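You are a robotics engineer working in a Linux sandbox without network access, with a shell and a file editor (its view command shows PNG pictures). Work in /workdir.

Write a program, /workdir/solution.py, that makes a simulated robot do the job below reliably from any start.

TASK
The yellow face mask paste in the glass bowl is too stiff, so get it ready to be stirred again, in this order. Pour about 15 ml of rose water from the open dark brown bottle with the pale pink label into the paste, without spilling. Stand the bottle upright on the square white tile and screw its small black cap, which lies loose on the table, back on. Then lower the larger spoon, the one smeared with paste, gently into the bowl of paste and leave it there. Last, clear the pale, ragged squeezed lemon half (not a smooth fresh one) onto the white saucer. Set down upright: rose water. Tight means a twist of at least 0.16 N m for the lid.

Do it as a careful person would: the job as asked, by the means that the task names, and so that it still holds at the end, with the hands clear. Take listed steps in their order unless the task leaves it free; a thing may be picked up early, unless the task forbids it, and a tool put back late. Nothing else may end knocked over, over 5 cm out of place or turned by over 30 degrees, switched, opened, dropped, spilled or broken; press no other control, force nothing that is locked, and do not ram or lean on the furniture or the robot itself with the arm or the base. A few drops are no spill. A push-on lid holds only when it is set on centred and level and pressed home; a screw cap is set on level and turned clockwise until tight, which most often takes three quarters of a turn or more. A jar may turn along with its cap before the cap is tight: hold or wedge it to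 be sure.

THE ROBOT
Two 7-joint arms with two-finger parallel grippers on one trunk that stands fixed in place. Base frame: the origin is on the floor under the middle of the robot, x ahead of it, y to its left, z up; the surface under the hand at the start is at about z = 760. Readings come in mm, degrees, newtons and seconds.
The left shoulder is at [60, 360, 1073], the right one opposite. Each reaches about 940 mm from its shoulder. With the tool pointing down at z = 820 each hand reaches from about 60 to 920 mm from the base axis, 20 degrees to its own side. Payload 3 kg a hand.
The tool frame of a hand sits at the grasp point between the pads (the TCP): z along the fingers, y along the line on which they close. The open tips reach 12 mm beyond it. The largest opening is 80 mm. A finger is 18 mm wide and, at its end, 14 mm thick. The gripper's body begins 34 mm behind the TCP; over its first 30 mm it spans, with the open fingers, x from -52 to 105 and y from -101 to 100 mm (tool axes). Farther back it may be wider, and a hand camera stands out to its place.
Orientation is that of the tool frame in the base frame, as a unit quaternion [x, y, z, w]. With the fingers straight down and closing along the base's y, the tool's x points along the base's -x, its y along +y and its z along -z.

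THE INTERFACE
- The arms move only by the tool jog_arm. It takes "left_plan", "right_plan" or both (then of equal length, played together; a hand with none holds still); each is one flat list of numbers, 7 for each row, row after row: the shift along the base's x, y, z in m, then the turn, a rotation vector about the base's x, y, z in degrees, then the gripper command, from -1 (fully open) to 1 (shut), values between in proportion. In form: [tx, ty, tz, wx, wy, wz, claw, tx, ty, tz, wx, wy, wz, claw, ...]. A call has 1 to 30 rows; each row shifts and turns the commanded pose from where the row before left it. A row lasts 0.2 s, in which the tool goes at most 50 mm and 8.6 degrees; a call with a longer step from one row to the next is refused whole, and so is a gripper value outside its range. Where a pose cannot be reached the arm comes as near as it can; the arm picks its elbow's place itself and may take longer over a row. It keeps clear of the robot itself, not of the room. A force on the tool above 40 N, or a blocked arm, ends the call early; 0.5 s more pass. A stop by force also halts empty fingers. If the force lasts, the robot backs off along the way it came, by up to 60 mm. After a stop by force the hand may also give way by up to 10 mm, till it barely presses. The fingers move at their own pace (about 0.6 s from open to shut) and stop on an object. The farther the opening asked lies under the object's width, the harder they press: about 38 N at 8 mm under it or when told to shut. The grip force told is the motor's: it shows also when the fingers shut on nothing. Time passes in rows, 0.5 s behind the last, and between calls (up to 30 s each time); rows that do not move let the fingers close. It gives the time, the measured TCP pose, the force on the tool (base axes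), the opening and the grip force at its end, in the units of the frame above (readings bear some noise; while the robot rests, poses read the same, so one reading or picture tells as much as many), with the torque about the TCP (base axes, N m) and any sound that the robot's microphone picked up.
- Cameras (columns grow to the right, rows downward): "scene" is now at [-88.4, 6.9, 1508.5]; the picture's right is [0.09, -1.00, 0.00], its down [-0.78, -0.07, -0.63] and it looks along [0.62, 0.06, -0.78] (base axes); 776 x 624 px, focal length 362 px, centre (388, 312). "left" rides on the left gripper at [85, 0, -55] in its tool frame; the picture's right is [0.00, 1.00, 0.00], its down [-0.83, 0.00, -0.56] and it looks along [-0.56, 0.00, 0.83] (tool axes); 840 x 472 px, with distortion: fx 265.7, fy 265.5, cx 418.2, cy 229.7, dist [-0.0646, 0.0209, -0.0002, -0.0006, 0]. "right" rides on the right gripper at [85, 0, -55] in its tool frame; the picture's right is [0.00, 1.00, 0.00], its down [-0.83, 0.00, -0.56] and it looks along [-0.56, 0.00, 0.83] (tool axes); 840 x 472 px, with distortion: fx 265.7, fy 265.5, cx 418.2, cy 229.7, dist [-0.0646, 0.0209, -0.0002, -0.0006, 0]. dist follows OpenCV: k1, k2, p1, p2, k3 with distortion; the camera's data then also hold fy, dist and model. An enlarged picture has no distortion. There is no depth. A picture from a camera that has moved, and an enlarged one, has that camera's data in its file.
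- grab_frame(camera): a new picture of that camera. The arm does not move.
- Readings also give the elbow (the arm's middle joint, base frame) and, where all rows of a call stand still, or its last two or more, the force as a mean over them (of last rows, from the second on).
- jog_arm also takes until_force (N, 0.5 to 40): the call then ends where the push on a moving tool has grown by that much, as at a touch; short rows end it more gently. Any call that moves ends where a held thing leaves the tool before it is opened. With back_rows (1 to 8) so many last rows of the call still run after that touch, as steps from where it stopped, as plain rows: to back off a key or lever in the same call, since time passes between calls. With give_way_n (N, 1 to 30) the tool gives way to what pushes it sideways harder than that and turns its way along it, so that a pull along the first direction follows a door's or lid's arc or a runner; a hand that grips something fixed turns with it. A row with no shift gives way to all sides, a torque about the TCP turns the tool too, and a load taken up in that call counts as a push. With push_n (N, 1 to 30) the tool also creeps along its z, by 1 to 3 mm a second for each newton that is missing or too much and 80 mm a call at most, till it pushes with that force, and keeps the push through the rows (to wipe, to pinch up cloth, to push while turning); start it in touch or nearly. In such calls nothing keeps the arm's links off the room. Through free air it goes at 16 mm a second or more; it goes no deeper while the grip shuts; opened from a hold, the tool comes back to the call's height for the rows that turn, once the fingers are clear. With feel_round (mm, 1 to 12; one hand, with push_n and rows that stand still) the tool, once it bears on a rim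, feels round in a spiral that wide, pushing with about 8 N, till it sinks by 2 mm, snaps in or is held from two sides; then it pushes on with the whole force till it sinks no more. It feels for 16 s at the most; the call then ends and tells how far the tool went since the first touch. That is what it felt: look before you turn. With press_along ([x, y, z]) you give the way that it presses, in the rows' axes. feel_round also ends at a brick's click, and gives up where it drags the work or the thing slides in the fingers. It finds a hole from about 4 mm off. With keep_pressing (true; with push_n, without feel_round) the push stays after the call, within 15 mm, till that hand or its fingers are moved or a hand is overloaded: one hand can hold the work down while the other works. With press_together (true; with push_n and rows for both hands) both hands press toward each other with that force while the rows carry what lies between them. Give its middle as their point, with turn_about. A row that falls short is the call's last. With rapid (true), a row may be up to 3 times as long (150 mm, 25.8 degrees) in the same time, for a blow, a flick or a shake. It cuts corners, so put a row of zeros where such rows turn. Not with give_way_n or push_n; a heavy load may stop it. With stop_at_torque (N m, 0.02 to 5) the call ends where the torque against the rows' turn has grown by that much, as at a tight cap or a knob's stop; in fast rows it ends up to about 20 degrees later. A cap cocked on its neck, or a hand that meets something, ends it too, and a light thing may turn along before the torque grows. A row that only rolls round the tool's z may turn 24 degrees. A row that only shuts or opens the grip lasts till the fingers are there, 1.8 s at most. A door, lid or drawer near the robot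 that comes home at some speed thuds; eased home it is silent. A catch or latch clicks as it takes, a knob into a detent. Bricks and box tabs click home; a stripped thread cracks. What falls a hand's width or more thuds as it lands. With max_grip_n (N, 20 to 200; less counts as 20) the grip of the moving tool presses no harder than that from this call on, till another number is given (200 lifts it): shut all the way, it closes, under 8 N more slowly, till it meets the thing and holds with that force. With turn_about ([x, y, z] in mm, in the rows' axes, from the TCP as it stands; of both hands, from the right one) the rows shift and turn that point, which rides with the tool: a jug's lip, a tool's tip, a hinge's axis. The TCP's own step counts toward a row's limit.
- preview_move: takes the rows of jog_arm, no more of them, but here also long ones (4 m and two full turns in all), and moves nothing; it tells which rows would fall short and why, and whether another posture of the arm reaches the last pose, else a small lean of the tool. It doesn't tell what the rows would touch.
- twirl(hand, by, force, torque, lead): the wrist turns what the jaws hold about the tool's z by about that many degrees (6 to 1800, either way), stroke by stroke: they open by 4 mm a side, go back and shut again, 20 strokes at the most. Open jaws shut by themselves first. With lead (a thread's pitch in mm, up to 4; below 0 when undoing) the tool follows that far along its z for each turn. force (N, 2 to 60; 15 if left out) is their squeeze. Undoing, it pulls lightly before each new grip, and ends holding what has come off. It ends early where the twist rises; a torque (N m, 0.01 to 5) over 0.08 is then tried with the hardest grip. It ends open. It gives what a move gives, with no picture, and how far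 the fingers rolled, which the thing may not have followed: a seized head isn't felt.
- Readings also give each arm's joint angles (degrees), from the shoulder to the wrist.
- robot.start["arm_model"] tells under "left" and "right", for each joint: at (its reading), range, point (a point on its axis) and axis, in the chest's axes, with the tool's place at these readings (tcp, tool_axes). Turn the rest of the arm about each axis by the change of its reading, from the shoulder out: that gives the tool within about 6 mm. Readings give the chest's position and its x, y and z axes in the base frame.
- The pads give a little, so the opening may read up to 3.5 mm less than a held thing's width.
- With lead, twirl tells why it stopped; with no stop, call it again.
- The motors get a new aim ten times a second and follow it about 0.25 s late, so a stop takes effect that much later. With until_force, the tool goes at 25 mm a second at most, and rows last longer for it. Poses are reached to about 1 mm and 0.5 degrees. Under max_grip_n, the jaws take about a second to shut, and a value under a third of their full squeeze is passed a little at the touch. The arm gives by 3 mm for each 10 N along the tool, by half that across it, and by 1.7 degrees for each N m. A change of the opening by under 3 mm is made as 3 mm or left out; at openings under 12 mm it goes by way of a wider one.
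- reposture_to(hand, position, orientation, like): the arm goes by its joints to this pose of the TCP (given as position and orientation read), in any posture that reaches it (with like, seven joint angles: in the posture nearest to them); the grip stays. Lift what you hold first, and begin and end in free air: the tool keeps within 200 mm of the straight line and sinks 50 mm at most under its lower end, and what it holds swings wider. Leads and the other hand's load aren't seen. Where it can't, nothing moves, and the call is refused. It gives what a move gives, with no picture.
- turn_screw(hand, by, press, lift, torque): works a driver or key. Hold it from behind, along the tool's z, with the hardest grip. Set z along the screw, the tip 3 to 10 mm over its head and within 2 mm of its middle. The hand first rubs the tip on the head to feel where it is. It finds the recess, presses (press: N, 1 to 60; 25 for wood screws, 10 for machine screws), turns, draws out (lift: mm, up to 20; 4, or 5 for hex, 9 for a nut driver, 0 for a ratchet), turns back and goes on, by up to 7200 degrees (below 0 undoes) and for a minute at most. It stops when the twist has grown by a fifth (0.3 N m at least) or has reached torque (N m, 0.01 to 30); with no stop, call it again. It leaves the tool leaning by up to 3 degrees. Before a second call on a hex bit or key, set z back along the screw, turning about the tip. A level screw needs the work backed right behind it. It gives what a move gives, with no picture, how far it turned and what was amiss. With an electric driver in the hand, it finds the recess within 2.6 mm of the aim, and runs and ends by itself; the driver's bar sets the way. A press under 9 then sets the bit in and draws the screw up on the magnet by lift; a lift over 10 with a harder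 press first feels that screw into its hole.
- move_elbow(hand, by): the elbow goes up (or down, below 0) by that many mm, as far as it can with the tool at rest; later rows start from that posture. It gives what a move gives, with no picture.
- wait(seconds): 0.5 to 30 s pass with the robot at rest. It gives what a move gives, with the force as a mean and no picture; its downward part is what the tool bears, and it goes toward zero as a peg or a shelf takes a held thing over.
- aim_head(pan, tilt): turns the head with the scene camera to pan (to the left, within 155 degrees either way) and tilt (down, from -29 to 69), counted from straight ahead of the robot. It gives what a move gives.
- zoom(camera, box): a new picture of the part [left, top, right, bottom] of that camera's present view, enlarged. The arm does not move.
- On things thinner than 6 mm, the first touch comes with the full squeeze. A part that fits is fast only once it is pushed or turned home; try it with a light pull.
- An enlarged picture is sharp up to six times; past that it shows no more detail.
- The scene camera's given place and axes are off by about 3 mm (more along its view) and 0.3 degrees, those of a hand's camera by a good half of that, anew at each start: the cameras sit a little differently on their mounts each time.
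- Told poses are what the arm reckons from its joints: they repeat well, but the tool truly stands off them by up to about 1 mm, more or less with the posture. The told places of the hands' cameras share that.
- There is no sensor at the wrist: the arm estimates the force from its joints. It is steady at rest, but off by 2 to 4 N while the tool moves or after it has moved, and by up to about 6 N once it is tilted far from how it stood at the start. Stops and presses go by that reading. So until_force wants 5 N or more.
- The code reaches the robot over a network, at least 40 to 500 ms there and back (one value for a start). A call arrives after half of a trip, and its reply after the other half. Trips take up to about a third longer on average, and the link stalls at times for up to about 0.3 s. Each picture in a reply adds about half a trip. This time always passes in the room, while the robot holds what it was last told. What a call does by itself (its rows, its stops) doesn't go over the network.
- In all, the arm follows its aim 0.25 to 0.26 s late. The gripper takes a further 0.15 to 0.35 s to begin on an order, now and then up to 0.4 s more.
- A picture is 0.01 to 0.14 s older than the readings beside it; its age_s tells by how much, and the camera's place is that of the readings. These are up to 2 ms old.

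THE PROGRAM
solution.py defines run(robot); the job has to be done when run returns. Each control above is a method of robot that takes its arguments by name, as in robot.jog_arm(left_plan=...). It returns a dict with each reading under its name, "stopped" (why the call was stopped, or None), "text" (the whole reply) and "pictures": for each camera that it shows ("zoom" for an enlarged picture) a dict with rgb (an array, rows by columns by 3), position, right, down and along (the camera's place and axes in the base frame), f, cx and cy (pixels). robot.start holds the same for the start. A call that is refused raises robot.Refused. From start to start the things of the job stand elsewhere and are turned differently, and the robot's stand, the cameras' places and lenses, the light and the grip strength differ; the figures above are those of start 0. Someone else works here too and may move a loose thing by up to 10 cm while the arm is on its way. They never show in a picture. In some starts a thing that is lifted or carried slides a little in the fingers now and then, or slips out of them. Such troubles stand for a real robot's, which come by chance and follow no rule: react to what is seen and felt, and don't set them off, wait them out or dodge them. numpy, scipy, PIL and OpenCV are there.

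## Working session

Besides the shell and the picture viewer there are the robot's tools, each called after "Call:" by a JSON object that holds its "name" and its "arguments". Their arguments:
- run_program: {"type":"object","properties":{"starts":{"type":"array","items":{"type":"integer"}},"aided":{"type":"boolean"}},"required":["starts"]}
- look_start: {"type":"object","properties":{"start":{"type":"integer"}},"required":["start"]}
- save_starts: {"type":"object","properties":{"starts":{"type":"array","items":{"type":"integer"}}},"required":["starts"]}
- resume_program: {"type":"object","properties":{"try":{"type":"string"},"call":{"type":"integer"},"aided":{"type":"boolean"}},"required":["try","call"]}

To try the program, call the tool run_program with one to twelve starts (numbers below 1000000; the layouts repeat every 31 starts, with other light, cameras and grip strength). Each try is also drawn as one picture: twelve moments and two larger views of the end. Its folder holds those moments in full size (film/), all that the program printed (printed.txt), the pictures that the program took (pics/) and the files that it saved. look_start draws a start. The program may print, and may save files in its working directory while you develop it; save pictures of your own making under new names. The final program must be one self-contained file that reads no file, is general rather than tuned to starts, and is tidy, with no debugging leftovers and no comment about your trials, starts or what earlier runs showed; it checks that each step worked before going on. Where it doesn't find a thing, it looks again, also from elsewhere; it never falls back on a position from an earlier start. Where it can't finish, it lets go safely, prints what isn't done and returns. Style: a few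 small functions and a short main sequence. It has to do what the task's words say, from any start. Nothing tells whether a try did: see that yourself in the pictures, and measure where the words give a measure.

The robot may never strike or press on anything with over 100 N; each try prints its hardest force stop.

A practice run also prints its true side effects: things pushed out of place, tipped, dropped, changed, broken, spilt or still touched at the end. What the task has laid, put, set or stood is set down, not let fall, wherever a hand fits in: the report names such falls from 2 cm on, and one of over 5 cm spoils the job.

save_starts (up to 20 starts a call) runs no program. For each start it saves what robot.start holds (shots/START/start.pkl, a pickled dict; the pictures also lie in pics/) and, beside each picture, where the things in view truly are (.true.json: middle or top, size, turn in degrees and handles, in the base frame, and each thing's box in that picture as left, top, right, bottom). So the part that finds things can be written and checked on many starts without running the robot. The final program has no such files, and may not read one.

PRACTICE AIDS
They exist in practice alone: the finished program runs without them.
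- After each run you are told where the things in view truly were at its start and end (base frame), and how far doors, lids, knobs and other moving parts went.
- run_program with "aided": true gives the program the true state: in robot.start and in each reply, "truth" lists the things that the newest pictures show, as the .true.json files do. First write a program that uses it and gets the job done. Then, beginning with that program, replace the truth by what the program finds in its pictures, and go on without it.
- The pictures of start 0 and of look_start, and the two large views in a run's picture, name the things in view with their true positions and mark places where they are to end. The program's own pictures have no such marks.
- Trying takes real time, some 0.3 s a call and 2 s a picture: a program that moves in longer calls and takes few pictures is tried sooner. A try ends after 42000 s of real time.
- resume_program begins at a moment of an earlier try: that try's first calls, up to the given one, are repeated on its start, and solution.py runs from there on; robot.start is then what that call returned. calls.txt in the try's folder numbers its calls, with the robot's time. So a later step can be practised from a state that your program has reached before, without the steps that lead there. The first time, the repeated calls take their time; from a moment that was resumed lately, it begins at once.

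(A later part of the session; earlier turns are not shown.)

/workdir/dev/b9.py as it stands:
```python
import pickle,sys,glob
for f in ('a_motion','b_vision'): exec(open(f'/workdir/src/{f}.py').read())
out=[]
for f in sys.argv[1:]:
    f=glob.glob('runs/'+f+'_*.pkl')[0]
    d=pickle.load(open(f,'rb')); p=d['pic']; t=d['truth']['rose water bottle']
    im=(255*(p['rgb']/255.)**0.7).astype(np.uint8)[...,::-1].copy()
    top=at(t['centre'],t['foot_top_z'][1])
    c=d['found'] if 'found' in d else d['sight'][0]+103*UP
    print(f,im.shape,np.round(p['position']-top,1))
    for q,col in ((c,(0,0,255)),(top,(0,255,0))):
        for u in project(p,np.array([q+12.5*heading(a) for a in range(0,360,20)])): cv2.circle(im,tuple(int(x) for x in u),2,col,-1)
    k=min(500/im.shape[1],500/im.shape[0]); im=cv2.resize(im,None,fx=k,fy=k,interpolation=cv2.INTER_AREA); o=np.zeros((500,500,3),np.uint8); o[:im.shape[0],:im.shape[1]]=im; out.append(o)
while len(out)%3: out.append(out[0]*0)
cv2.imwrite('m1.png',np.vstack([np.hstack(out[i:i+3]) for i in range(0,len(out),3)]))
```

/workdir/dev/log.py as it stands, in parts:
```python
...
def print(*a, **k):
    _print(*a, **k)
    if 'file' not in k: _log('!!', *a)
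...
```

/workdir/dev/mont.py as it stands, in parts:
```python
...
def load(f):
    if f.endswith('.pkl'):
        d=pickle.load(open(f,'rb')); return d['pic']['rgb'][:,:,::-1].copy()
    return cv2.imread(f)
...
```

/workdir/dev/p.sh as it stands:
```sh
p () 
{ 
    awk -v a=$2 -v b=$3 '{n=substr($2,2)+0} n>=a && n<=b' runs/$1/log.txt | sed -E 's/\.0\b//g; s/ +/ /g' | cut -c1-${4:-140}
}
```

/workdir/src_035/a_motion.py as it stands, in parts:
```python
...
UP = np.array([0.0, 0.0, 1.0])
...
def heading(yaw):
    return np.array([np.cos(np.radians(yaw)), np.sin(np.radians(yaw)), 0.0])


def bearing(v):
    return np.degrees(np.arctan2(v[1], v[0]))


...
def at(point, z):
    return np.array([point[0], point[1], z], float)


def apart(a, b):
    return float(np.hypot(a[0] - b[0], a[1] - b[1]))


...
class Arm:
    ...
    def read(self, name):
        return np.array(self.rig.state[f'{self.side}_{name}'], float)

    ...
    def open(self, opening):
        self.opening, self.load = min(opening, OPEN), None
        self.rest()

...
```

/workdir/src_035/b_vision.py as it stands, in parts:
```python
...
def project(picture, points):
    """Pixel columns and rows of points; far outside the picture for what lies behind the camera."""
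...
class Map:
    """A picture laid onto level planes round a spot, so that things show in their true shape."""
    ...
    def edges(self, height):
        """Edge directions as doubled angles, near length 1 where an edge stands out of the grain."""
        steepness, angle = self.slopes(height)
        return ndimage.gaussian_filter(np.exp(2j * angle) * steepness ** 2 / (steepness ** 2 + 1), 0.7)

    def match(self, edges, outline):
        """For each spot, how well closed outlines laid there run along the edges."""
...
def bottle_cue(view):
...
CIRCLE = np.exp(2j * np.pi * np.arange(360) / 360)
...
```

View /workdir/m1.png

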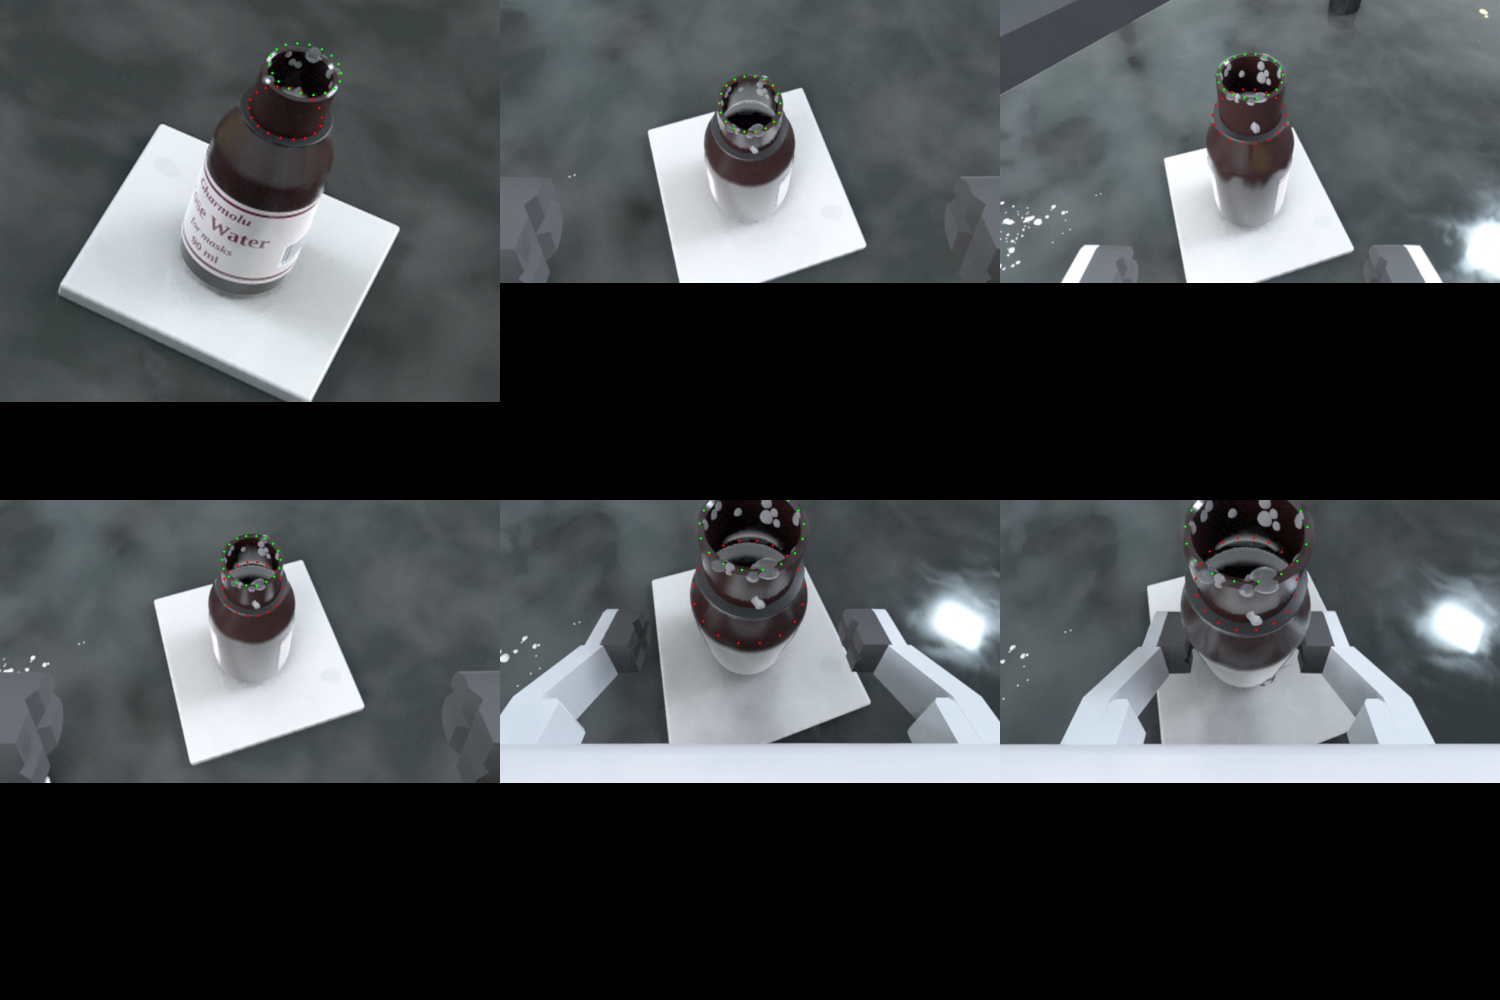

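```bash
cd /workdir && nproc && ls runs | tr '\n' ' ' | cut -c1-2500; echo; ls runs/*/*_bottle_right.pkl | wc -l; ls runs/*/*_bottle_scene.pkl | wc -l; ls runs/*/*_ring.pkl | wc -l;  ls runs/*/*_depth.pkl | wc -l; df -h /workdir | tail -1; ls dev
```

```text
2
003_start2 004_start2 005_start2 006_start2 007_start2 008_start2 009_start2 010_start2 011_start2 012_start2 013_start2 014_start2 015_start2 016_start2 017_start2 018_start2 019_start2 020_start31 020_start32 020_start33 020_start34 020_start35 020_start36 020_start37 020_start38 020_start39 020_start40 020_start41 020_start42 021_start31 021_start33 022_start32 022_start33 022_start34 022_start35 023_start31 023_start32 023_start33 024_start31 024_start66 024_start70 024_start72 024_start75 024_start80 024_start85 024_start86 024_start88 024_start90 025_start31 026_start66 026_start70 026_start72 026_start75 026_start85 026_start86 026_start88 026_start90 027_start88 028_start88 029_start85 030_start85 031_start98 032_start100 032_start102 032_start99 033_start127 034_start129 034_start130 034_start131 034_start133 034_start135 034_start136 034_start138 034_start139 035_start140 035_start141 035_start142 035_start143 035_start144 035_start145 035_start146 035_start149 035_start151 035_start153 035_start154 

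226
153
696
368
/dev/vda        252G   14G   68G  17% /
all.sh
b9.py
base.py
c1.py
c2.py
c3.py
c4.py
c5.py
c6.py
c7.py
c8.py
d1.py
d2.py
d3.py
d4.py
d5.py
d6.py
e1.py
e10.py
e2.py
e3.py
e4.py
e5.py
e6.py
e7.py
e8.py
e9.py
edit.py
g1.py
g2.py
k1.py
ladder.py
layouts.py
log.py
mont.py
off.py
p.sh
p1.py
p2.py
p3.py
r1.py
s1.py
s10.py
s11.py
s12.py
s2.py
s3.py
s4.py
s5.py
s6.py
s7.py
s8.py
s9.py
sim.py
sum.py
t1.py
topple.py
v1.py
v2.py
v3.py
v4.py
v5.py
v6.py
v7.py
v8.py
x1.py
x2.py
x3.py
x4.py
x5.py
xrig.py
```

```bash
cd /workdir && cat > dev/b10.py <<'E'
# profile of edge support (z, r) at the true place, averaged over hand views
import pickle,sys,glob
for f in ('a_motion','b_vision'): exec(open(f'/workdir/src/{f}.py').read())
fs=sorted(glob.glob('runs/03[345]_*/*_bottle_right.pkl'))
Z=np.arange(-4,110,1.0); R=np.arange(8,26,0.5); acc=np.zeros((len(Z),len(R))); n=0
for f in fs[::2]:
    d=pickle.load(open(f,'rb')); p=d['pic']; t=d['truth'].get('rose water bottle')
    if not t or t['tilt']>1 or apart(d['sight'][0],t['centre'])>1.5: continue
    c=at(d['sight'][0],t['foot_top_z'][0]); v=Map(p,c,40,0.5); m=v.spots.shape[0]//2
    for i,z in enumerate(Z):
        e=v.edges(z)
        pts=np.outer(R,CIRCLE)/0.5
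        acc[i]+=(e[np.rint(pts.real).astype(int)+m,np.rint(pts.imag).astype(int)+m]*CIRCLE.conj()**2).real.mean(1)
    n+=1
acc/=n; print(n)
for i,z in enumerate(Z): print('%4.0f'%z,'r %.1f'%R[acc[i].argmax()],'%.2f'%acc[i].max(), end=' | ' if i%6!=5 else '\n')
E
python3 dev/b10.py
```

```text
26
  -4 r 22.0 0.25 |   -3 r 22.0 0.25 |   -2 r 22.0 0.25 |   -1 r 22.5 0.25 |    0 r 22.5 0.24 |    1 r 20.0 0.24
   2 r 20.0 0.25 |    3 r 20.5 0.26 |    4 r 20.5 0.26 |    5 r 21.0 0.27 |    6 r 21.0 0.27 |    7 r 21.5 0.28
   8 r 22.0 0.28 |    9 r 22.0 0.28 |   10 r 22.0 0.27 |   11 r 22.5 0.26 |   12 r 22.0 0.25 |   13 r 22.0 0.24
  14 r 22.5 0.24 |   15 r 22.5 0.23 |   16 r 23.0 0.22 |   17 r 23.0 0.21 |   18 r 23.0 0.19 |   19 r 23.5 0.18
  20 r 24.0 0.17 |   21 r 23.0 0.15 |   22 r 23.0 0.15 |   23 r 23.0 0.14 |   24 r 23.0 0.13 |   25 r 23.0 0.12
  26 r 22.5 0.12 |   27 r 21.5 0.13 |   28 r 21.5 0.15 |   29 r 21.5 0.15 |   30 r 22.0 0.16 |   31 r 22.5 0.17
  32 r 22.5 0.18 |   33 r 22.5 0.18 |   34 r 14.5 0.17 |   35 r 15.0 0.18 |   36 r 15.5 0.20 |   37 r 16.5 0.21
  38 r 17.0 0.26 |   39 r 17.0 0.28 |   40 r 17.5 0.30 |   41 r 18.0 0.31 |   42 r 17.0 0.31 |   43 r 19.5 0.33
  44 r 19.5 0.34 |   45 r 19.5 0.34 |   46 r 19.0 0.34 |   47 r 19.5 0.34 |   48 r 20.0 0.34 |   49 r 20.5 0.33
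  50 r 21.0 0.34 |   51 r 21.0 0.34 |   52 r 21.5 0.34 |   53 r 22.0 0.33 |   54 r 22.0 0.33 |   55 r 22.5 0.32
  56 r 23.0 0.30 |   57 r 23.0 0.28 |   58 r 22.5 0.26 |   59 r 21.5 0.25 |   60 r 21.5 0.26 |   61 r 21.5 0.27
  62 r 21.5 0.29 |   63 r 21.5 0.30 |   64 r 21.5 0.30 |   65 r 21.0 0.29 |   66 r 21.5 0.27 |   67 r 21.5 0.25
  68 r 21.5 0.24 |   69 r 21.5 0.21 |   70 r 21.0 0.17 |   71 r 24.0 0.15 |   72 r 9.0 0.15 |   73 r 9.0 0.18
  74 r 9.5 0.20 |   75 r 10.5 0.22 |   76 r 11.0 0.25 |   77 r 13.0 0.31 |   78 r 13.5 0.35 |   79 r 13.5 0.38
  80 r 13.0 0.39 |   81 r 12.5 0.43 |   82 r 13.0 0.46 |   83 r 13.0 0.44 |   84 r 13.5 0.38 |   85 r 14.0 0.34
  86 r 14.5 0.33 |   87 r 15.0 0.31 |   88 r 16.0 0.28 |   89 r 16.5 0.24 |   90 r 17.0 0.21 |   91 r 18.0 0.19
  92 r 18.5 0.18 |   93 r 13.5 0.18 |   94 r 14.0 0.19 |   95 r 14.0 0.20 |   96 r 13.5 0.21 |   97 r 8.0 0.26
  98 r 8.5 0.31 |   99 r 9.5 0.39 |  100 r 10.5 0.44 |  101 r 11.5 0.50 |  102 r 12.5 0.66 |  103 r 12.5 0.73
 104 r 11.5 0.69 |  105 r 11.0 0.55 |  106 r 11.5 0.36 |  107 r 8.0 0.27 |  108 r 14.5 0.17 |  109 r 15.5 0.12
```

```bash
cd /workdir && cat > dev/b11.py <<'E'
# feature maps for all bottle views
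import pickle,sys,glob
for f in ('a_motion','b_vision'): exec(open(f'/workdir/src/{f}.py').read())
fs=sorted(glob.glob('runs/0[23]*/*_bottle_right.pkl')+glob.glob('runs/0[23]*/*_bottle_scene.pkl'))
out=[]
RINGS=[(103,12.5),(103,11.5),(103,13.55),(82,13.3),(82,15),(82,16.5),(80,16.5),(64,21.5),(50,21.5),(30,21.5),(7,21.5),(1,21),(92,13.5),(73,19)]
for f in fs:
    d=pickle.load(open(f,'rb')); p=d['pic']; t=d['truth'].get('rose water bottle')
    if not t or t['tilt']>1 or apart(d['centre'],t['centre'])>25 or t['foot_top_z'][0]>770: continue
    c=at(d['centre'],t['foot_top_z'][0]); v=Map(p,c,72,1)
    m={r:v.match(v.edges(r[0]),r[1]*CIRCLE) for r in RINGS}
    k=np.abs(v.spots-complex(*c[:2]))<=27
    out.append(dict(f=f,cue=bottle_cue(v)[k],m={r:x[k] for r,x in m.items()},err=(v.spots-complex(*t['centre'][:2]))[k],tile=c[2]>763))
pickle.dump(out,open('/tmp/bf.pkl','wb')); print(len(out))
E
python3 dev/b11.py
cat > dev/b12.py <<'E'
import pickle,numpy as np
D=pickle.load(open('/tmp/bf.pkl','rb'))
ramp=lambda v,a,b:np.clip((v-a)/(b-a),0,1)
def ev(name,fn):
    s=name.ljust(22)
    for cam in ('right','scene'):
      for tile in (0,1):
        R=[];G=[]
        for d in D:
            if cam not in d['f'] or d['tile']!=tile: continue
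            sc=fn(d['cue'],d['m']); near=np.abs(d['err'])<(4 if cam=='right' else 11)
            G.append(sc[near].max()); R.append(sc[~near].max()/max(G[-1],1e-3))
        R=np.array(R); s+=' | %s%d n%d wrong %d r95 %.2f max %.2f good %.2f/%.2f'%(cam[0],tile,len(R),(R>1).sum(),np.percentile(R,95),R.max(),min(G),np.median(G))
    print(s)
M=(103,12.5)
ev('now',lambda c,m:c*m[M])
for r in D[0]['m']:
    ev(str(r),lambda c,m:c*m[M]*ramp(m[r],-0.05,0.3))
E
python3 dev/b12.py
```

```text
327
now                    | r0 n97 wrong 7 r95 1.08 max 1.67 good 0.42/0.76 | r1 n117 wrong 57 r95 1.43 max 1.49 good 0.33/0.51 | s0 n56 wrong 1 r95 0.93 max 1.16 good 0.41/0.76 | s1 n57 wrong 37 r95 1.52 max 1.89 good 0.27/0.57
(103, 12.5)            | r0 n97 wrong 7 r95 1.08 max 1.67 good 0.42/0.76 | r1 n117 wrong 57 r95 1.43 max 1.49 good 0.33/0.51 | s0 n56 wrong 1 r95 0.93 max 1.16 good 0.41/0.76 | s1 n57 wrong 37 r95 1.52 max 2.05 good 0.25/0.57
(103, 11.5)            | r0 n97 wrong 7 r95 1.08 max 1.67 good 0.41/0.76 | r1 n117 wrong 58 r95 1.46 max 1.71 good 0.29/0.51 | s0 n56 wrong 1 r95 0.93 max 1.16 good 0.41/0.76 | s1 n57 wrong 37 r95 1.71 max 2.13 good 0.24/0.57
(103, 13.55)           | r0 n97 wrong 7 r95 1.08 max 1.67 good 0.42/0.76 | r1 n117 wrong 56 r95 1.42 max 1.65 good 0.31/0.51 | s0 n56 wrong 1 r95 0.93 max 1.19 good 0.40/0.76 | s1 n57 wrong 37 r95 1.56 max 1.89 good 0.27/0.57
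(82, 13.3)             | r0 n97 wrong 6 r95 1.02 max 1.54 good 0.42/0.76 | r1 n117 wrong 51 r95 1.35 max 1.46 good 0.33/0.51 | s0 n56 wrong 0 r95 0.92 max 0.98 good 0.41/0.76 | s1 n57 wrong 14 r95 1.92 max 3.97 good 0.13/0.57
(82, 15)               | r0 n97 wrong 7 r95 1.03 max 1.67 good 0.42/0.76 | r1 n117 wrong 62 r95 1.40 max 1.47 good 0.32/0.49 | s0 n56 wrong 0 r95 0.92 max 0.98 good 0.38/0.76 | s1 n57 wrong 19 r95 1.67 max 2.69 good 0.19/0.57
(82, 16.5)             | r0 n97 wrong 7 r95 1.11 max 2.11 good 0.34/0.72 | r1 n117 wrong 54 r95 1.59 max 2.58 good 0.22/0.49 | s0 n56 wrong 0 r95 0.92 max 0.98 good 0.40/0.75 | s1 n57 wrong 18 r95 1.38 max 1.60 good 0.26/0.57
(80, 16.5)             | r0 n97 wrong 7 r95 1.23 max 2.04 good 0.25/0.72 | r1 n117 wrong 56 r95 1.49 max 3.13 good 0.20/0.49 | s0 n56 wrong 0 r95 0.93 max 0.98 good 0.36/0.72 | s1 n57 wrong 14 r95 1.23 max 1.33 good 0.27/0.54
(64, 21.5)             | r0 n97 wrong 6 r95 1.02 max 1.67 good 0.29/0.74 | r1 n117 wrong 46 r95 1.43 max 1.61 good 0.33/0.50 | s0 n56 wrong 2 r95 0.93 max 1.41 good 0.26/0.73 | s1 n57 wrong 12 r95 1.49 max 1.66 good 0.25/0.55
(50, 21.5)             | r0 n97 wrong 7 r95 1.05 max 1.45 good 0.36/0.74 | r1 n117 wrong 37 r95 1.31 max 1.45 good 0.28/0.51 | s0 n56 wrong 0 r95 0.93 max 0.99 good 0.41/0.73 | s1 n57 wrong 4 r95 1.52 max 3.30 good 0.13/0.57
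(30, 21.5)             | r0 n97 wrong 15 r95 1.19 max 1.54 good 0.24/0.51 | r1 n117 wrong 83 r95 1.97 max 2.60 good 0.15/0.29 | s0 n56 wrong 15 r95 1.53 max 1.63 good 0.31/0.63 | s1 n57 wrong 42 r95 2.78 max 4.08 good 0.16/0.34
(7, 21.5)              | r0 n97 wrong 5 r95 1.00 max 1.30 good 0.36/0.71 | r1 n117 wrong 47 r95 1.42 max 2.10 good 0.21/0.43 | s0 n56 wrong 0 r95 0.88 max 0.98 good 0.36/0.73 | s1 n57 wrong 3 r95 0.81 max 1.14 good 0.13/0.51
(1, 21)                | r0 n97 wrong 5 r95 1.00 max 1.47 good 0.42/0.73 | r1 n117 wrong 37 r95 1.27 max 2.69 good 0.15/0.43 | s0 n56 wrong 0 r95 0.87 max 0.94 good 0.41/0.74 | s1 n57 wrong 3 r95 0.85 max 1.53 good 0.13/0.56
(92, 13.5)             | r0 n97 wrong 7 r95 1.21 max 2.62 good 0.20/0.57 | r1 n117 wrong 59 r95 1.48 max 1.87 good 0.19/0.45 | s0 n56 wrong 7 r95 1.12 max 1.29 good 0.07/0.37 | s1 n57 wrong 15 r95 1.82 max 2.97 good 0.11/0.27
(73, 19)               | r0 n97 wrong 52 r95 2.13 max 2.55 good 0.16/0.36 | r1 n117 wrong 73 r95 1.76 max 3.25 good 0.12/0.44 | s0 n56 wrong 52 r95 3.21 max 4.64 good 0.07/0.26 | s1 n57 wrong 50 r95 3.32 max 4.68 good 0.12/0.31
```

```bash
cd /workdir && cat >> dev/b12.py <<'E'
E
python3 - <<'E'
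import pickle,numpy as np,collections
D=pickle.load(open('/tmp/bf.pkl','rb'))
o=collections.defaultdict(list)
for d in D:
    cam='right' if 'right' in d['f'] else 'scene'
    sc=d['cue']*d['m'][(103,12.5)]; near=np.abs(d['err'])<(4 if cam=='right' else 11)
    r=sc[~near].max()/sc[near].max()
    i=np.where(near,sc,-1).argmax()
    o[d['f'].split('/')[1]].append('%s%s%s:%.2f'%(d['f'].split('/')[2][:3],cam[0],'T'*int(d['tile']),r)+('(c%.1f)'%d['cue'][i] if r>0.85 else ''))
for k,v in o.items(): print(k,' '.join(v[:14]),len(v))
E
. dev/p.sh; p 035_start140 125 200 170 | grep -v "scene" | head -50
```

```text
021_start31 006s:0.72 038r:0.70 040r:0.65 089sT:0.32 111rT:0.94(c1.0) 112rT:1.03(c1.0) 113rT:0.93(c1.0) 122sT:0.33 144rT:0.91(c1.0) 145rT:1.03(c1.0) 146rT:0.83 147rT:0.88(c1.0) 156sT:0.33 178rT:0.99(c1.0) 21
021_start33 006s:0.92(c1.0) 018r:0.99(c1.0) 020r:1.16(c1.0) 080sT:1.02(c1.0) 098rT:1.22(c1.0) 099rT:1.48(c1.0) 100rT:1.27(c1.0) 101rT:1.19(c1.0) 111sT:1.02(c1.0) 129rT:1.29(c1.0) 130rT:1.43(c1.0) 131rT:1.35(c1.0) 133rT:1.04(c1.0) 137rT:1.14(c1.0) 36
022_start32 006s:0.90(c1.0) 018r:0.65 020r:0.59 182sT:0.97(c1.0) 200rT:0.87(c1.0) 202rT:0.73 6
022_start33 006s:0.94(c1.0) 018r:1.00(c1.0) 020r:1.30(c1.0) 199sT:1.12(c1.0) 217rT:0.97(c1.0) 219rT:1.43(c1.0) 242sT:1.89(c1.0) 292sT:1.49(c1.0) 341sT:1.54(c1.0) 9
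022_start34 006s:0.61 020r:0.63 022r:0.81 203sT:1.86(c1.0) 224rT:0.91(c1.0) 225rT:1.13(c1.0) 226rT:0.89(c1.0) 228rT:0.96(c1.0) 232rT:1.05(c1.0) 234rT:0.83 10
022_start35 006s:0.86(c1.0) 018r:0.58 020r:0.79 046s:0.88(c1.0) 058r:0.48 060r:0.71 086s:0.87(c1.0) 098r:0.45 100r:0.70 126s:0.92(c1.0) 138r:0.49 140r:0.79 12
023_start31 008s:0.70 021r:0.80 023r:0.71 074sT:1.15(c1.0) 097rT:0.90(c1.0) 099rT:0.85 6
023_start32 008s:0.87(c1.0) 021r:0.74 023r:0.81 074sT:0.97(c1.0) 095rT:0.87(c1.0) 097rT:0.86(c1.0) 6
023_start33 008s:0.93(c1.0) 021r:1.07(c1.0) 023r:1.10(c1.0) 063sT:0.91(c1.0) 084rT:1.11(c1.0) 086rT:1.02(c1.0) 6
025_start31 008s:0.71 022r:0.66 025r:0.68 087sT:1.11(c1.0) 111rT:0.74 114rT:0.65 150sT:1.13(c1.0) 174rT:0.84 177rT:0.68 9
026_start66 008s:0.50 022r:0.61 025r:0.70 088sT:1.14(c1.0) 122sT:1.18(c1.0) 157sT:1.18(c1.0) 190sT:1.18(c1.0) 7
026_start70 008s:0.60 024r:0.74 027r:0.76 089sT:1.05(c1.0) 114rT:1.23(c1.0) 117rT:0.79 6
026_start72 008s:0.74 021r:0.49 024r:0.81 086sT:1.07(c1.0) 110rT:0.95(c1.0) 113rT:1.00(c1.0) 118rT:1.03(c1.0) 121rT:0.81 8
026_start75 008s:0.53 022r:0.51 025r:0.64 114rT:0.75 4
026_start85 008s:0.83 022r:0.66 025r:0.54 150s:0.81 162r:0.88(c1.0) 165r:0.91(c1.0) 200sT:1.09(c1.0) 224rT:1.22(c1.0) 227rT:0.95(c1.0) 9
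026_start86 008s:0.91(c1.0) 022r:0.53 025r:0.59 073sT:1.24(c1.0) 097rT:0.80 100rT:0.94(c1.0) 6
026_start88 008s:0.73 021r:0.57 024r:0.59 086sT:1.27(c1.0) 110rT:1.45(c1.0) 113rT:0.80 6
026_start90 008s:0.44 022r:0.62 025r:0.75 043s:0.42 055r:0.69 058r:0.71 121sT:1.20(c1.0) 145rT:1.05(c1.0) 148rT:0.86(c1.0) 9
029_start85 008s:0.81 022r:0.62 025r:0.56 3
030_start85 008s:0.82 021r:0.61 024r:0.74 130sT:1.01(c1.0) 164sT:1.01(c1.0) 201sT:1.05(c1.0) 238sT:1.02(c1.0) 275sT:1.02(c1.0) 312sT:1.01(c1.0) 9
031_start98 008s:0.60 027s:0.59 2
032_start100 008s:0.48 022s:0.49 2
032_start102 008s:0.65 021s:0.63 2
032_start99 008s:0.80 024s:0.79 2
033_start127 008s:0.61 029r:0.50 032r:0.76 138sT:1.36(c1.0) 157rT:0.92(c1.0) 160rT:0.78 6
034_start129 008s:0.66 025r:0.53 028r:0.67 095s:0.68 110r:0.77 113r:0.70 219sT:0.91(c1.0) 232rT:1.06(c1.0) 235rT:0.96(c1.0) 9
034_start130 008s:0.80 021r:0.57 024r:0.87(c1.0) 130sT:0.95(c1.0) 140rT:0.87(c1.0) 143rT:0.72 6
034_start131 008s:0.50 022r:0.63 025r:0.60 3
034_start133 008s:0.63 022r:0.66 025r:0.72 131sT:1.17(c1.0) 141rT:1.00(c1.0) 144rT:0.75 6
034_start135 008s:0.58 024r:0.57 027r:0.56 133sT:0.79 146rT:1.18(c1.0) 149rT:0.66 6
034_start136 008s:0.52 025r:0.65 028r:0.66 134sT:1.14(c1.0) 148rT:1.23(c1.0) 151rT:0.71 6
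034_start138 008s:0.78 023r:0.78 026r:0.64 165sT:0.90(c1.0) 176rT:1.08(c1.0) 179rT:0.97(c1.0) 6
034_start139 008s:0.64 022r:0.66 025r:0.79 143rT:1.08(c0.9) 148rT:0.99(c1.0) 151rT:0.90(c1.0) 6
035_start140 008s:0.89(c1.0) 023r:0.68 026r:0.73 166sT:0.75 185sT:0.71 264sT:0.69 368sT:0.68 465sT:0.69 514sT:0.74 9
035_start141 008s:0.98(c1.0) 025r:0.56 028r:0.69 134sT:1.22(c1.0) 147rT:0.86(c1.0) 150rT:0.63 6
035_start142 008s:0.44 021r:0.58 024r:0.74 130sT:1.14(c1.0) 140rT:0.76 143rT:0.75 6
035_start143 008s:0.53 025r:0.65 028r:0.82 167sT:1.07(c1.0) 180rT:0.76 183rT:0.84 6
035_start144 008s:0.86(c1.0) 025r:0.51 028r:0.76 134sT:1.52(c1.0) 135sT:0.32 148rT:1.07(c1.0) 151rT:0.96(c1.0) 156rT:1.17(c1.0) 159rT:0.84 9
035_start145 008s:0.65 024r:0.79 027r:0.72 133sT:1.23(c1.0) 134sT:0.33 148rT:0.94(c1.0) 151rT:0.84 7
035_start146 008s:0.60 022r:0.60 025r:0.77 141rT:0.99(c1.0) 144rT:1.13(c1.0) 149rT:1.38(c1.0) 152rT:1.26(c1.0) 7
035_start149 008s:0.60 022r:0.57 025r:0.60 129s:0.81 141r:0.96(c1.0) 144r:0.68 178sT:1.25(c1.0) 189rT:1.14(c1.0) 192rT:0.75 9
035_start151 008s:0.61 024r:0.79 027r:0.82 3
035_start153 008s:0.81 021r:0.75 024r:0.66 157s:1.16(c1.0) 170r:1.67(c1.0) 175r:1.25(c1.0) 178r:0.76 222rT:1.40(c1.0) 225rT:0.78 9
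035_start154 008s:0.88(c1.0) 021r:0.82 024r:0.90(c1.0) 163sT:0.91(c1.0) 173rT:0.84 176rT:0.94(c1.0) 6
 205.6 #125 stopped jog_arm stopped in row 22 (right hand): the force on the tool changed by as much as was asked; the commanded pose now lies on the row's line, as far a
 206.9 #128 mouth [ 474. -231.2 863.8] 0.63 guess [ 474. -230.5 863.1] true [474, -231, 811] yaw -76 tilt 0 z [760, 863]
 213.6 #132 mouth [ 474.1 -231.2 863.6] 0.62 guess [ 474. -230.9 863.2] true [474, -231, 811] yaw -76 tilt 0 z [760, 863]
 213.6 #133 DEPTH 62
 213.6 #134 DEPTH 62
 213.6 #135 DEPTH 62
 213.6 #135 ==== done pour the rose water
 213.6 #135 ==== STEP stand the bottle on the tile
 218 #136 shut right 42.5 32.4
 219.1 #139 mouth [ 474.3 -230.9 877.5] 0.69 guess [ 473.6 -231.1 877. ] true [474, -231, 825] yaw -76 tilt 0 z [774, 877]
 221.3 #142 mouth [ 474.3 -230.8 891.3] 0.68 guess [ 473.8 -230.9 890.7] true [474, -231, 839] yaw -76 tilt 0 z [787, 891]
 223.7 #145 mouth [ 474.3 -231.2 906. ] 0.68 guess [ 473.5 -231.3 905.1] true [474, -232, 853] yaw -76 tilt 0 z [802, 905]
 223.7 #146 choose 36 right rating 1.00 cost 0.00 yaw -40 pitch 22 0.2s
 229.2 #149 see tile right reach 25 [ 717.5 -187. ] 0.96 err [ 1.5 -0. ] 
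 237.8 #151 stopped jog_arm stopped in row 22 (right hand): the force on the tool changed by as much as was asked; the commanded pose now lies on the row's line, as far a
 239.3 #154 mouth [ 717.4 -187.9 870.7] 0.65 guess [ 717.1 -187.2 870.1] true [718, -188, 818] yaw -76 tilt 0 z [767, 870]
 243.4 #156 release right [ 665.3 -143.4 845.9]
 244.7 #159 see tile right reach 25 [ 717.5 -187.5] 0.85 err [ 1.5 -0.5] 
 244.7 #159 ==== done stand the bottle on the tile
 244.7 #159 ==== STEP screw the cap on
 254.4 #172 !! Trying to screw the cap on: there is no free way for the hand
 290.1 #192 choose 180 right rating 1.00 cost 0.04 yaw -50 pitch 42 0.9s
 320.7 #196 see cap right reach 25 [490.8 10.5] 0.62 err [0.8 0.5] tilt 0 true 0 yaw -180
 324.5 #199 see cap right reach 25 [490.7 10.6] 0.57 err [0.7 0.6] tilt 0 true 0 yaw -180
```

```bash
cd /workdir && cat > dev/b13.py <<'E'
import pickle,sys,glob
for f in ('a_motion','b_vision'): exec(open(f'/workdir/src/{f}.py').read())
Z=np.arange(0,104.); R=np.interp(Z,(0,3,64,72,79,80,82,83,103),(20,21.5,21.5,19,14,16,16,13.55,13.55))
out=[]
for f in sys.argv[1:]:
    f=glob.glob('runs/'+f+'_*.pkl')[0]
    d=pickle.load(open(f,'rb')); p=d['pic']; t=d['truth']['rose water bottle']
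    im=(255*(p['rgb']/255.)**0.5).astype(np.uint8)[...,::-1].copy()
    c=d['sight'][0]; m=np.zeros(im.shape[:2],np.uint8)
    for z,r in zip(Z,R): cv2.fillConvexPoly(m,np.int32(project(p,np.array([c+z*UP+r*heading(a) for a in range(0,360,5)]))),1)
    for u in cv2.findContours(m,cv2.RETR_EXTERNAL,cv2.CHAIN_APPROX_NONE)[0][0][::9,0]: cv2.circle(im,tuple(int(x) for x in u),1,(0,0,255),-1)
    x,y,w,h=cv2.boundingRect(m); im=im[max(y-15,0):y+h+15,max(x-15,0):x+w+15]
    k=min(400/im.shape[1],700/im.shape[0]); im=cv2.resize(im,None,fx=k,fy=k); o=np.zeros((700,400,3),np.uint8); o[:im.shape[0],:im.shape[1]]=im[:700,:400]; out.append(o)
cv2.imwrite('m1.png',np.hstack(out))
E
python3 dev/b13.py 035_start146/008 035_start140/166 035_start146/025 035_start141/150
```

```text
(no output)
```

View /workdir/m1.png

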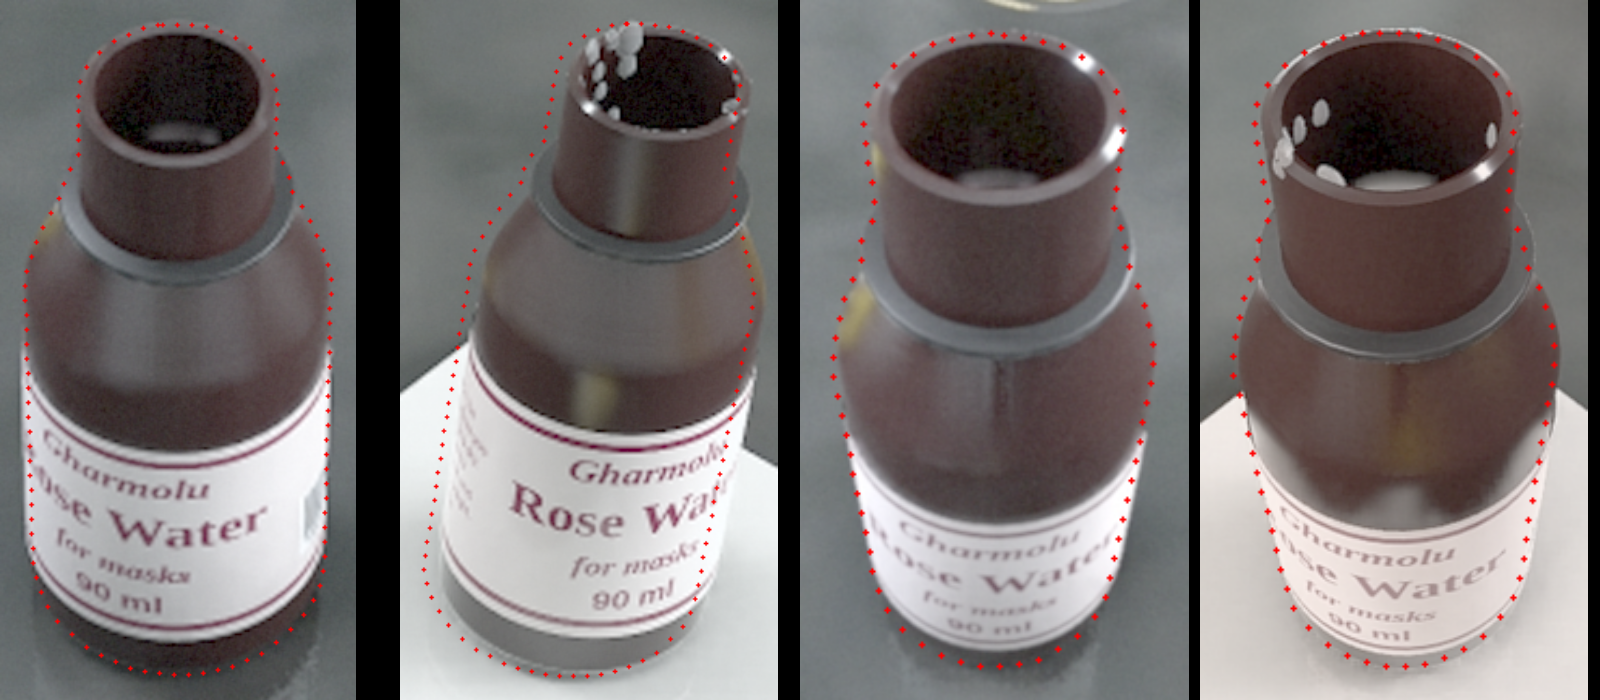

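```bash
cd /workdir && cat > dev/b11.py <<'E'
# feature maps for all bottle views
import pickle,sys,glob,collections
for f in ('a_motion','b_vision'): exec(open(f'/workdir/src/{f}.py').read())
fs=sorted(glob.glob('runs/0[23]*/*_bottle_right.pkl')+glob.glob('runs/0[23]*/*_bottle_scene.pkl'))
out=[]; n=collections.Counter(); G=float(sys.argv[1])
RINGS=[(103,12.5,0),(103,11.5,0),(103,13.55,0),(103,13.55,-1),(103,11.5,-1),(103,12.5,-1),(103,11.5,1),(82,13.55,1),(82,15,1),(81,16.3,1),(64,21.5,1),(48,22,1),(46,22,1),(44,22,1),(11,22,1),(9,22,1),(7,22,1),(1,21,1),(0,21.5,1)]
for f in fs:
    d=pickle.load(open(f,'rb')); p=d['pic']; t=d['truth'].get('rose water bottle'); cp=d['truth'].get('cap')
    if not t or t['tilt']>1 or apart(d['centre'],t['centre'])>25 or t['foot_top_z'][0]>770 or cp and cp['centre'][2]>840 and apart(cp['centre'],t['centre'])<15: continue
    n[f.split('/')[1]]+=1
    if n[f.split('/')[1]]>9: continue
    c=at(d['centre'],t['foot_top_z'][0]); v=Map(p,c,72,G)
    ARC=np.exp(1j*(np.radians(bearing(p['position']-c))+1.6*CIRCLE.real))
    E={z:v.edges(z) for z in {r[0] for r in RINGS}}
    m={r:v.match(E[r[0]],r[1]*(ARC*r[2] if r[2] else CIRCLE)) for r in RINGS}
    k=np.abs(v.spots-complex(*c[:2]))<=30
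    out.append(dict(f=f,cue=bottle_cue(v)[k],m={r:x[k] for r,x in m.items()},err=(v.spots-complex(*t['centre'][:2]))[k],tile=c[2]>763))
pickle.dump(out,open('/tmp/bf.pkl','wb')); print(len(out))
E
python3 dev/b11.py 1
sed -i 's/^M=(103,12.5)/M=(103,12.5,0)/; s/ramp(m\[r\],-0.05,0.3)/ramp(m[r],-0.2,0.8)/' dev/b12.py; python3 dev/b12.py
```

```text
281
now                    | r0 n95 wrong 7 r95 1.08 max 1.67 good 0.42/0.76 | r1 n81 wrong 29 r95 1.38 max 1.48 good 0.35/0.54 | s0 n55 wrong 1 r95 0.93 max 1.16 good 0.41/0.77 | s1 n50 wrong 39 r95 1.32 max 1.86 good 0.35/0.58
(103, 12.5, 0)         | r0 n95 wrong 7 r95 1.15 max 2.44 good 0.26/0.73 | r1 n81 wrong 29 r95 1.72 max 1.94 good 0.19/0.39 | s0 n55 wrong 1 r95 0.91 max 1.45 good 0.25/0.74 | s1 n50 wrong 39 r95 1.63 max 2.86 good 0.19/0.45
(103, 11.5, 0)         | r0 n95 wrong 6 r95 1.10 max 2.38 good 0.24/0.73 | r1 n81 wrong 38 r95 1.83 max 2.34 good 0.16/0.38 | s0 n55 wrong 1 r95 0.91 max 1.12 good 0.26/0.77 | s1 n50 wrong 25 r95 1.48 max 2.65 good 0.19/0.44
(103, 13.55, 0)        | r0 n95 wrong 8 r95 1.12 max 2.18 good 0.25/0.61 | r1 n81 wrong 32 r95 1.52 max 1.79 good 0.18/0.35 | s0 n55 wrong 7 r95 1.09 max 1.91 good 0.21/0.58 | s1 n50 wrong 41 r95 2.00 max 2.75 good 0.18/0.39
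(103, 13.55, -1)       | r0 n95 wrong 6 r95 1.04 max 2.86 good 0.19/0.67 | r1 n81 wrong 26 r95 1.59 max 1.93 good 0.17/0.37 | s0 n55 wrong 1 r95 0.76 max 1.17 good 0.25/0.69 | s1 n50 wrong 25 r95 1.77 max 3.02 good 0.13/0.42
(103, 11.5, -1)        | r0 n95 wrong 7 r95 1.12 max 3.46 good 0.17/0.75 | r1 n81 wrong 32 r95 1.67 max 2.68 good 0.19/0.41 | s0 n55 wrong 0 r95 0.85 max 0.98 good 0.27/0.77 | s1 n50 wrong 12 r95 1.37 max 3.07 good 0.14/0.46
(103, 12.5, -1)        | r0 n95 wrong 7 r95 1.11 max 3.65 good 0.18/0.74 | r1 n81 wrong 25 r95 1.51 max 2.39 good 0.20/0.41 | s0 n55 wrong 1 r95 0.82 max 1.05 good 0.25/0.76 | s1 n50 wrong 15 r95 1.42 max 2.64 good 0.16/0.47
(103, 11.5, 1)         | r0 n95 wrong 9 r95 1.12 max 1.93 good 0.26/0.70 | r1 n81 wrong 51 r95 2.08 max 2.66 good 0.14/0.38 | s0 n55 wrong 1 r95 0.95 max 1.39 good 0.28/0.75 | s1 n50 wrong 41 r95 1.73 max 2.62 good 0.25/0.44
(82, 13.55, 1)         | r0 n95 wrong 5 r95 0.98 max 1.59 good 0.38/0.74 | r1 n81 wrong 32 r95 1.56 max 1.87 good 0.22/0.45 | s0 n55 wrong 0 r95 0.91 max 0.98 good 0.34/0.75 | s1 n50 wrong 2 r95 0.98 max 1.37 good 0.34/0.53
(82, 15, 1)            | r0 n95 wrong 6 r95 1.05 max 1.74 good 0.36/0.67 | r1 n81 wrong 43 r95 1.82 max 2.07 good 0.20/0.44 | s0 n55 wrong 2 r95 0.97 max 1.13 good 0.30/0.71 | s1 n50 wrong 23 r95 1.30 max 1.61 good 0.32/0.49
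(81, 16.3, 1)          | r0 n95 wrong 12 r95 1.30 max 2.28 good 0.23/0.56 | r1 n81 wrong 58 r95 1.86 max 3.03 good 0.15/0.39 | s0 n55 wrong 4 r95 1.02 max 1.06 good 0.27/0.48 | s1 n50 wrong 38 r95 1.78 max 1.93 good 0.26/0.38
(64, 21.5, 1)          | r0 n95 wrong 4 r95 0.99 max 1.52 good 0.25/0.60 | r1 n81 wrong 13 r95 1.11 max 1.79 good 0.26/0.48 | s0 n55 wrong 2 r95 0.95 max 1.17 good 0.22/0.54 | s1 n50 wrong 6 r95 1.10 max 1.22 good 0.29/0.42
(48, 22, 1)            | r0 n95 wrong 9 r95 1.15 max 1.44 good 0.33/0.62 | r1 n81 wrong 19 r95 1.28 max 1.69 good 0.26/0.49 | s0 n55 wrong 0 r95 0.85 max 0.93 good 0.25/0.60 | s1 n50 wrong 2 r95 0.97 max 1.26 good 0.23/0.46
(46, 22, 1)            | r0 n95 wrong 9 r95 1.20 max 1.66 good 0.32/0.56 | r1 n81 wrong 20 r95 1.40 max 1.84 good 0.23/0.48 | s0 n55 wrong 4 r95 1.01 max 1.14 good 0.25/0.51 | s1 n50 wrong 2 r95 0.95 max 1.10 good 0.19/0.43
(44, 22, 1)            | r0 n95 wrong 11 r95 1.25 max 1.66 good 0.32/0.51 | r1 n81 wrong 23 r95 1.64 max 2.31 good 0.21/0.45 | s0 n55 wrong 14 r95 1.10 max 1.13 good 0.17/0.37 | s1 n50 wrong 18 r95 1.30 max 1.82 good 0.18/0.33
(11, 22, 1)            | r0 n95 wrong 5 r95 1.00 max 1.30 good 0.35/0.69 | r1 n81 wrong 15 r95 1.24 max 1.83 good 0.22/0.42 | s0 n55 wrong 0 r95 0.81 max 0.86 good 0.36/0.72 | s1 n50 wrong 0 r95 0.84 max 0.93 good 0.18/0.44
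(9, 22, 1)             | r0 n95 wrong 5 r95 1.00 max 1.30 good 0.39/0.69 | r1 n81 wrong 14 r95 1.17 max 1.95 good 0.24/0.43 | s0 n55 wrong 0 r95 0.87 max 0.89 good 0.34/0.72 | s1 n50 wrong 0 r95 0.66 max 0.87 good 0.20/0.42
(7, 22, 1)             | r0 n95 wrong 5 r95 1.00 max 1.40 good 0.41/0.68 | r1 n81 wrong 12 r95 1.15 max 1.84 good 0.25/0.44 | s0 n55 wrong 2 r95 0.91 max 1.05 good 0.31/0.62 | s1 n50 wrong 0 r95 0.79 max 0.84 good 0.28/0.42
(1, 21, 1)             | r0 n95 wrong 4 r95 0.99 max 1.62 good 0.41/0.66 | r1 n81 wrong 12 r95 1.14 max 1.54 good 0.24/0.44 | s0 n55 wrong 0 r95 0.78 max 0.84 good 0.34/0.66 | s1 n50 wrong 0 r95 0.72 max 0.76 good 0.34/0.55
(0, 21.5, 1)           | r0 n95 wrong 4 r95 0.99 max 1.55 good 0.41/0.65 | r1 n81 wrong 10 r95 1.07 max 1.55 good 0.24/0.42 | s0 n55 wrong 0 r95 0.81 max 0.87 good 0.33/0.73 | s1 n50 wrong 0 r95 0.71 max 0.74 good 0.34/0.56
```

```bash
cd /workdir && cat > dev/b14.py <<'E'
import pickle,numpy as np
D=pickle.load(open('/tmp/bf.pkl','rb'))
ramp=lambda v,a,b:np.clip((v-a)/(b-a),0,1)
def rat(keys):
    R=[]
    for d in D:
        sc=d['cue']*np.prod([ramp(d['m'][k],-0.2,1) for k in keys],0)**(1/len(keys)); near=np.abs(d['err'])<(5 if 'right' in d['f'] else 12)
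        R.append(sc[~near].max()/sc[near].max())
    return np.array(R)
keys=[(103,12.5,0)]
for i in range(4):
    k=min(D[0]['m'],key=lambda k:np.mean(rat(keys+[k])**12)); keys.append(k); R=rat(keys); print(keys,(R>1).sum(),np.sort(R)[::-1][:12].round(2))
print(' '.join(D[i]['f'][5:].rsplit('_',2)[0] for i in np.argsort(-R)[:12]))
E
python3 dev/b14.py | tee /tmp/o.txt; python3 dev/b9.py $(tail -1 /tmp/o.txt | cut -d' ' -f1-9)
```

```text
[(103, 12.5, 0), (0, 21.5, 1)] 6 [1.14 1.11 1.1  1.09 1.01 1.   1.   0.99 0.99 0.98 0.98 0.98]
[(103, 12.5, 0), (0, 21.5, 1), (82, 13.55, 1)] 7 [1.09 1.08 1.07 1.04 1.02 1.01 1.   0.99 0.98 0.97 0.97 0.95]
[(103, 12.5, 0), (0, 21.5, 1), (82, 13.55, 1), (64, 21.5, 1)] 4 [1.06 1.05 1.04 1.04 0.99 0.98 0.98 0.97 0.97 0.97 0.96 0.94]
[(103, 12.5, 0), (0, 21.5, 1), (82, 13.55, 1), (64, 21.5, 1), (103, 11.5, 1)] 2 [1.06 1.05 1.   0.99 0.99 0.98 0.97 0.96 0.96 0.96 0.95 0.95]
022_start33/219 022_start33/020 022_start33/217 021_start33/020 023_start33/086 023_start33/023 021_start33/100 023_start31/097 021_start33/098 021_start33/099 021_start33/101 026_start88/110
runs/022_start33/219_bottle_right.pkl (475, 840, 3) [-18.1 -98.5  76.6]
runs/022_start33/020_bottle_right.pkl (475, 840, 3) [-31.3 -87.2  77.7]
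runs/022_start33/217_bottle_right.pkl (475, 840, 3) [-27.6 -89.  187. ]
runs/021_start33/020_bottle_right.pkl (475, 840, 3) [-28.3 -97.7  76.6]
runs/023_start33/086_bottle_right.pkl (475, 840, 3) [ 88.3 -31.2  76.7]
runs/023_start33/023_bottle_right.pkl (475, 840, 3) [-88.7  30.9  76.5]
runs/021_start33/100_bottle_right.pkl (475, 840, 3) [ 16.5 -95.4 187. ]
runs/023_start31/097_bottle_right.pkl (475, 840, 3) [ 52.6 -51.7 186.2]
runs/021_start33/098_bottle_right.pkl (475, 840, 3) [ 16.6 -95.4 186.8]
```

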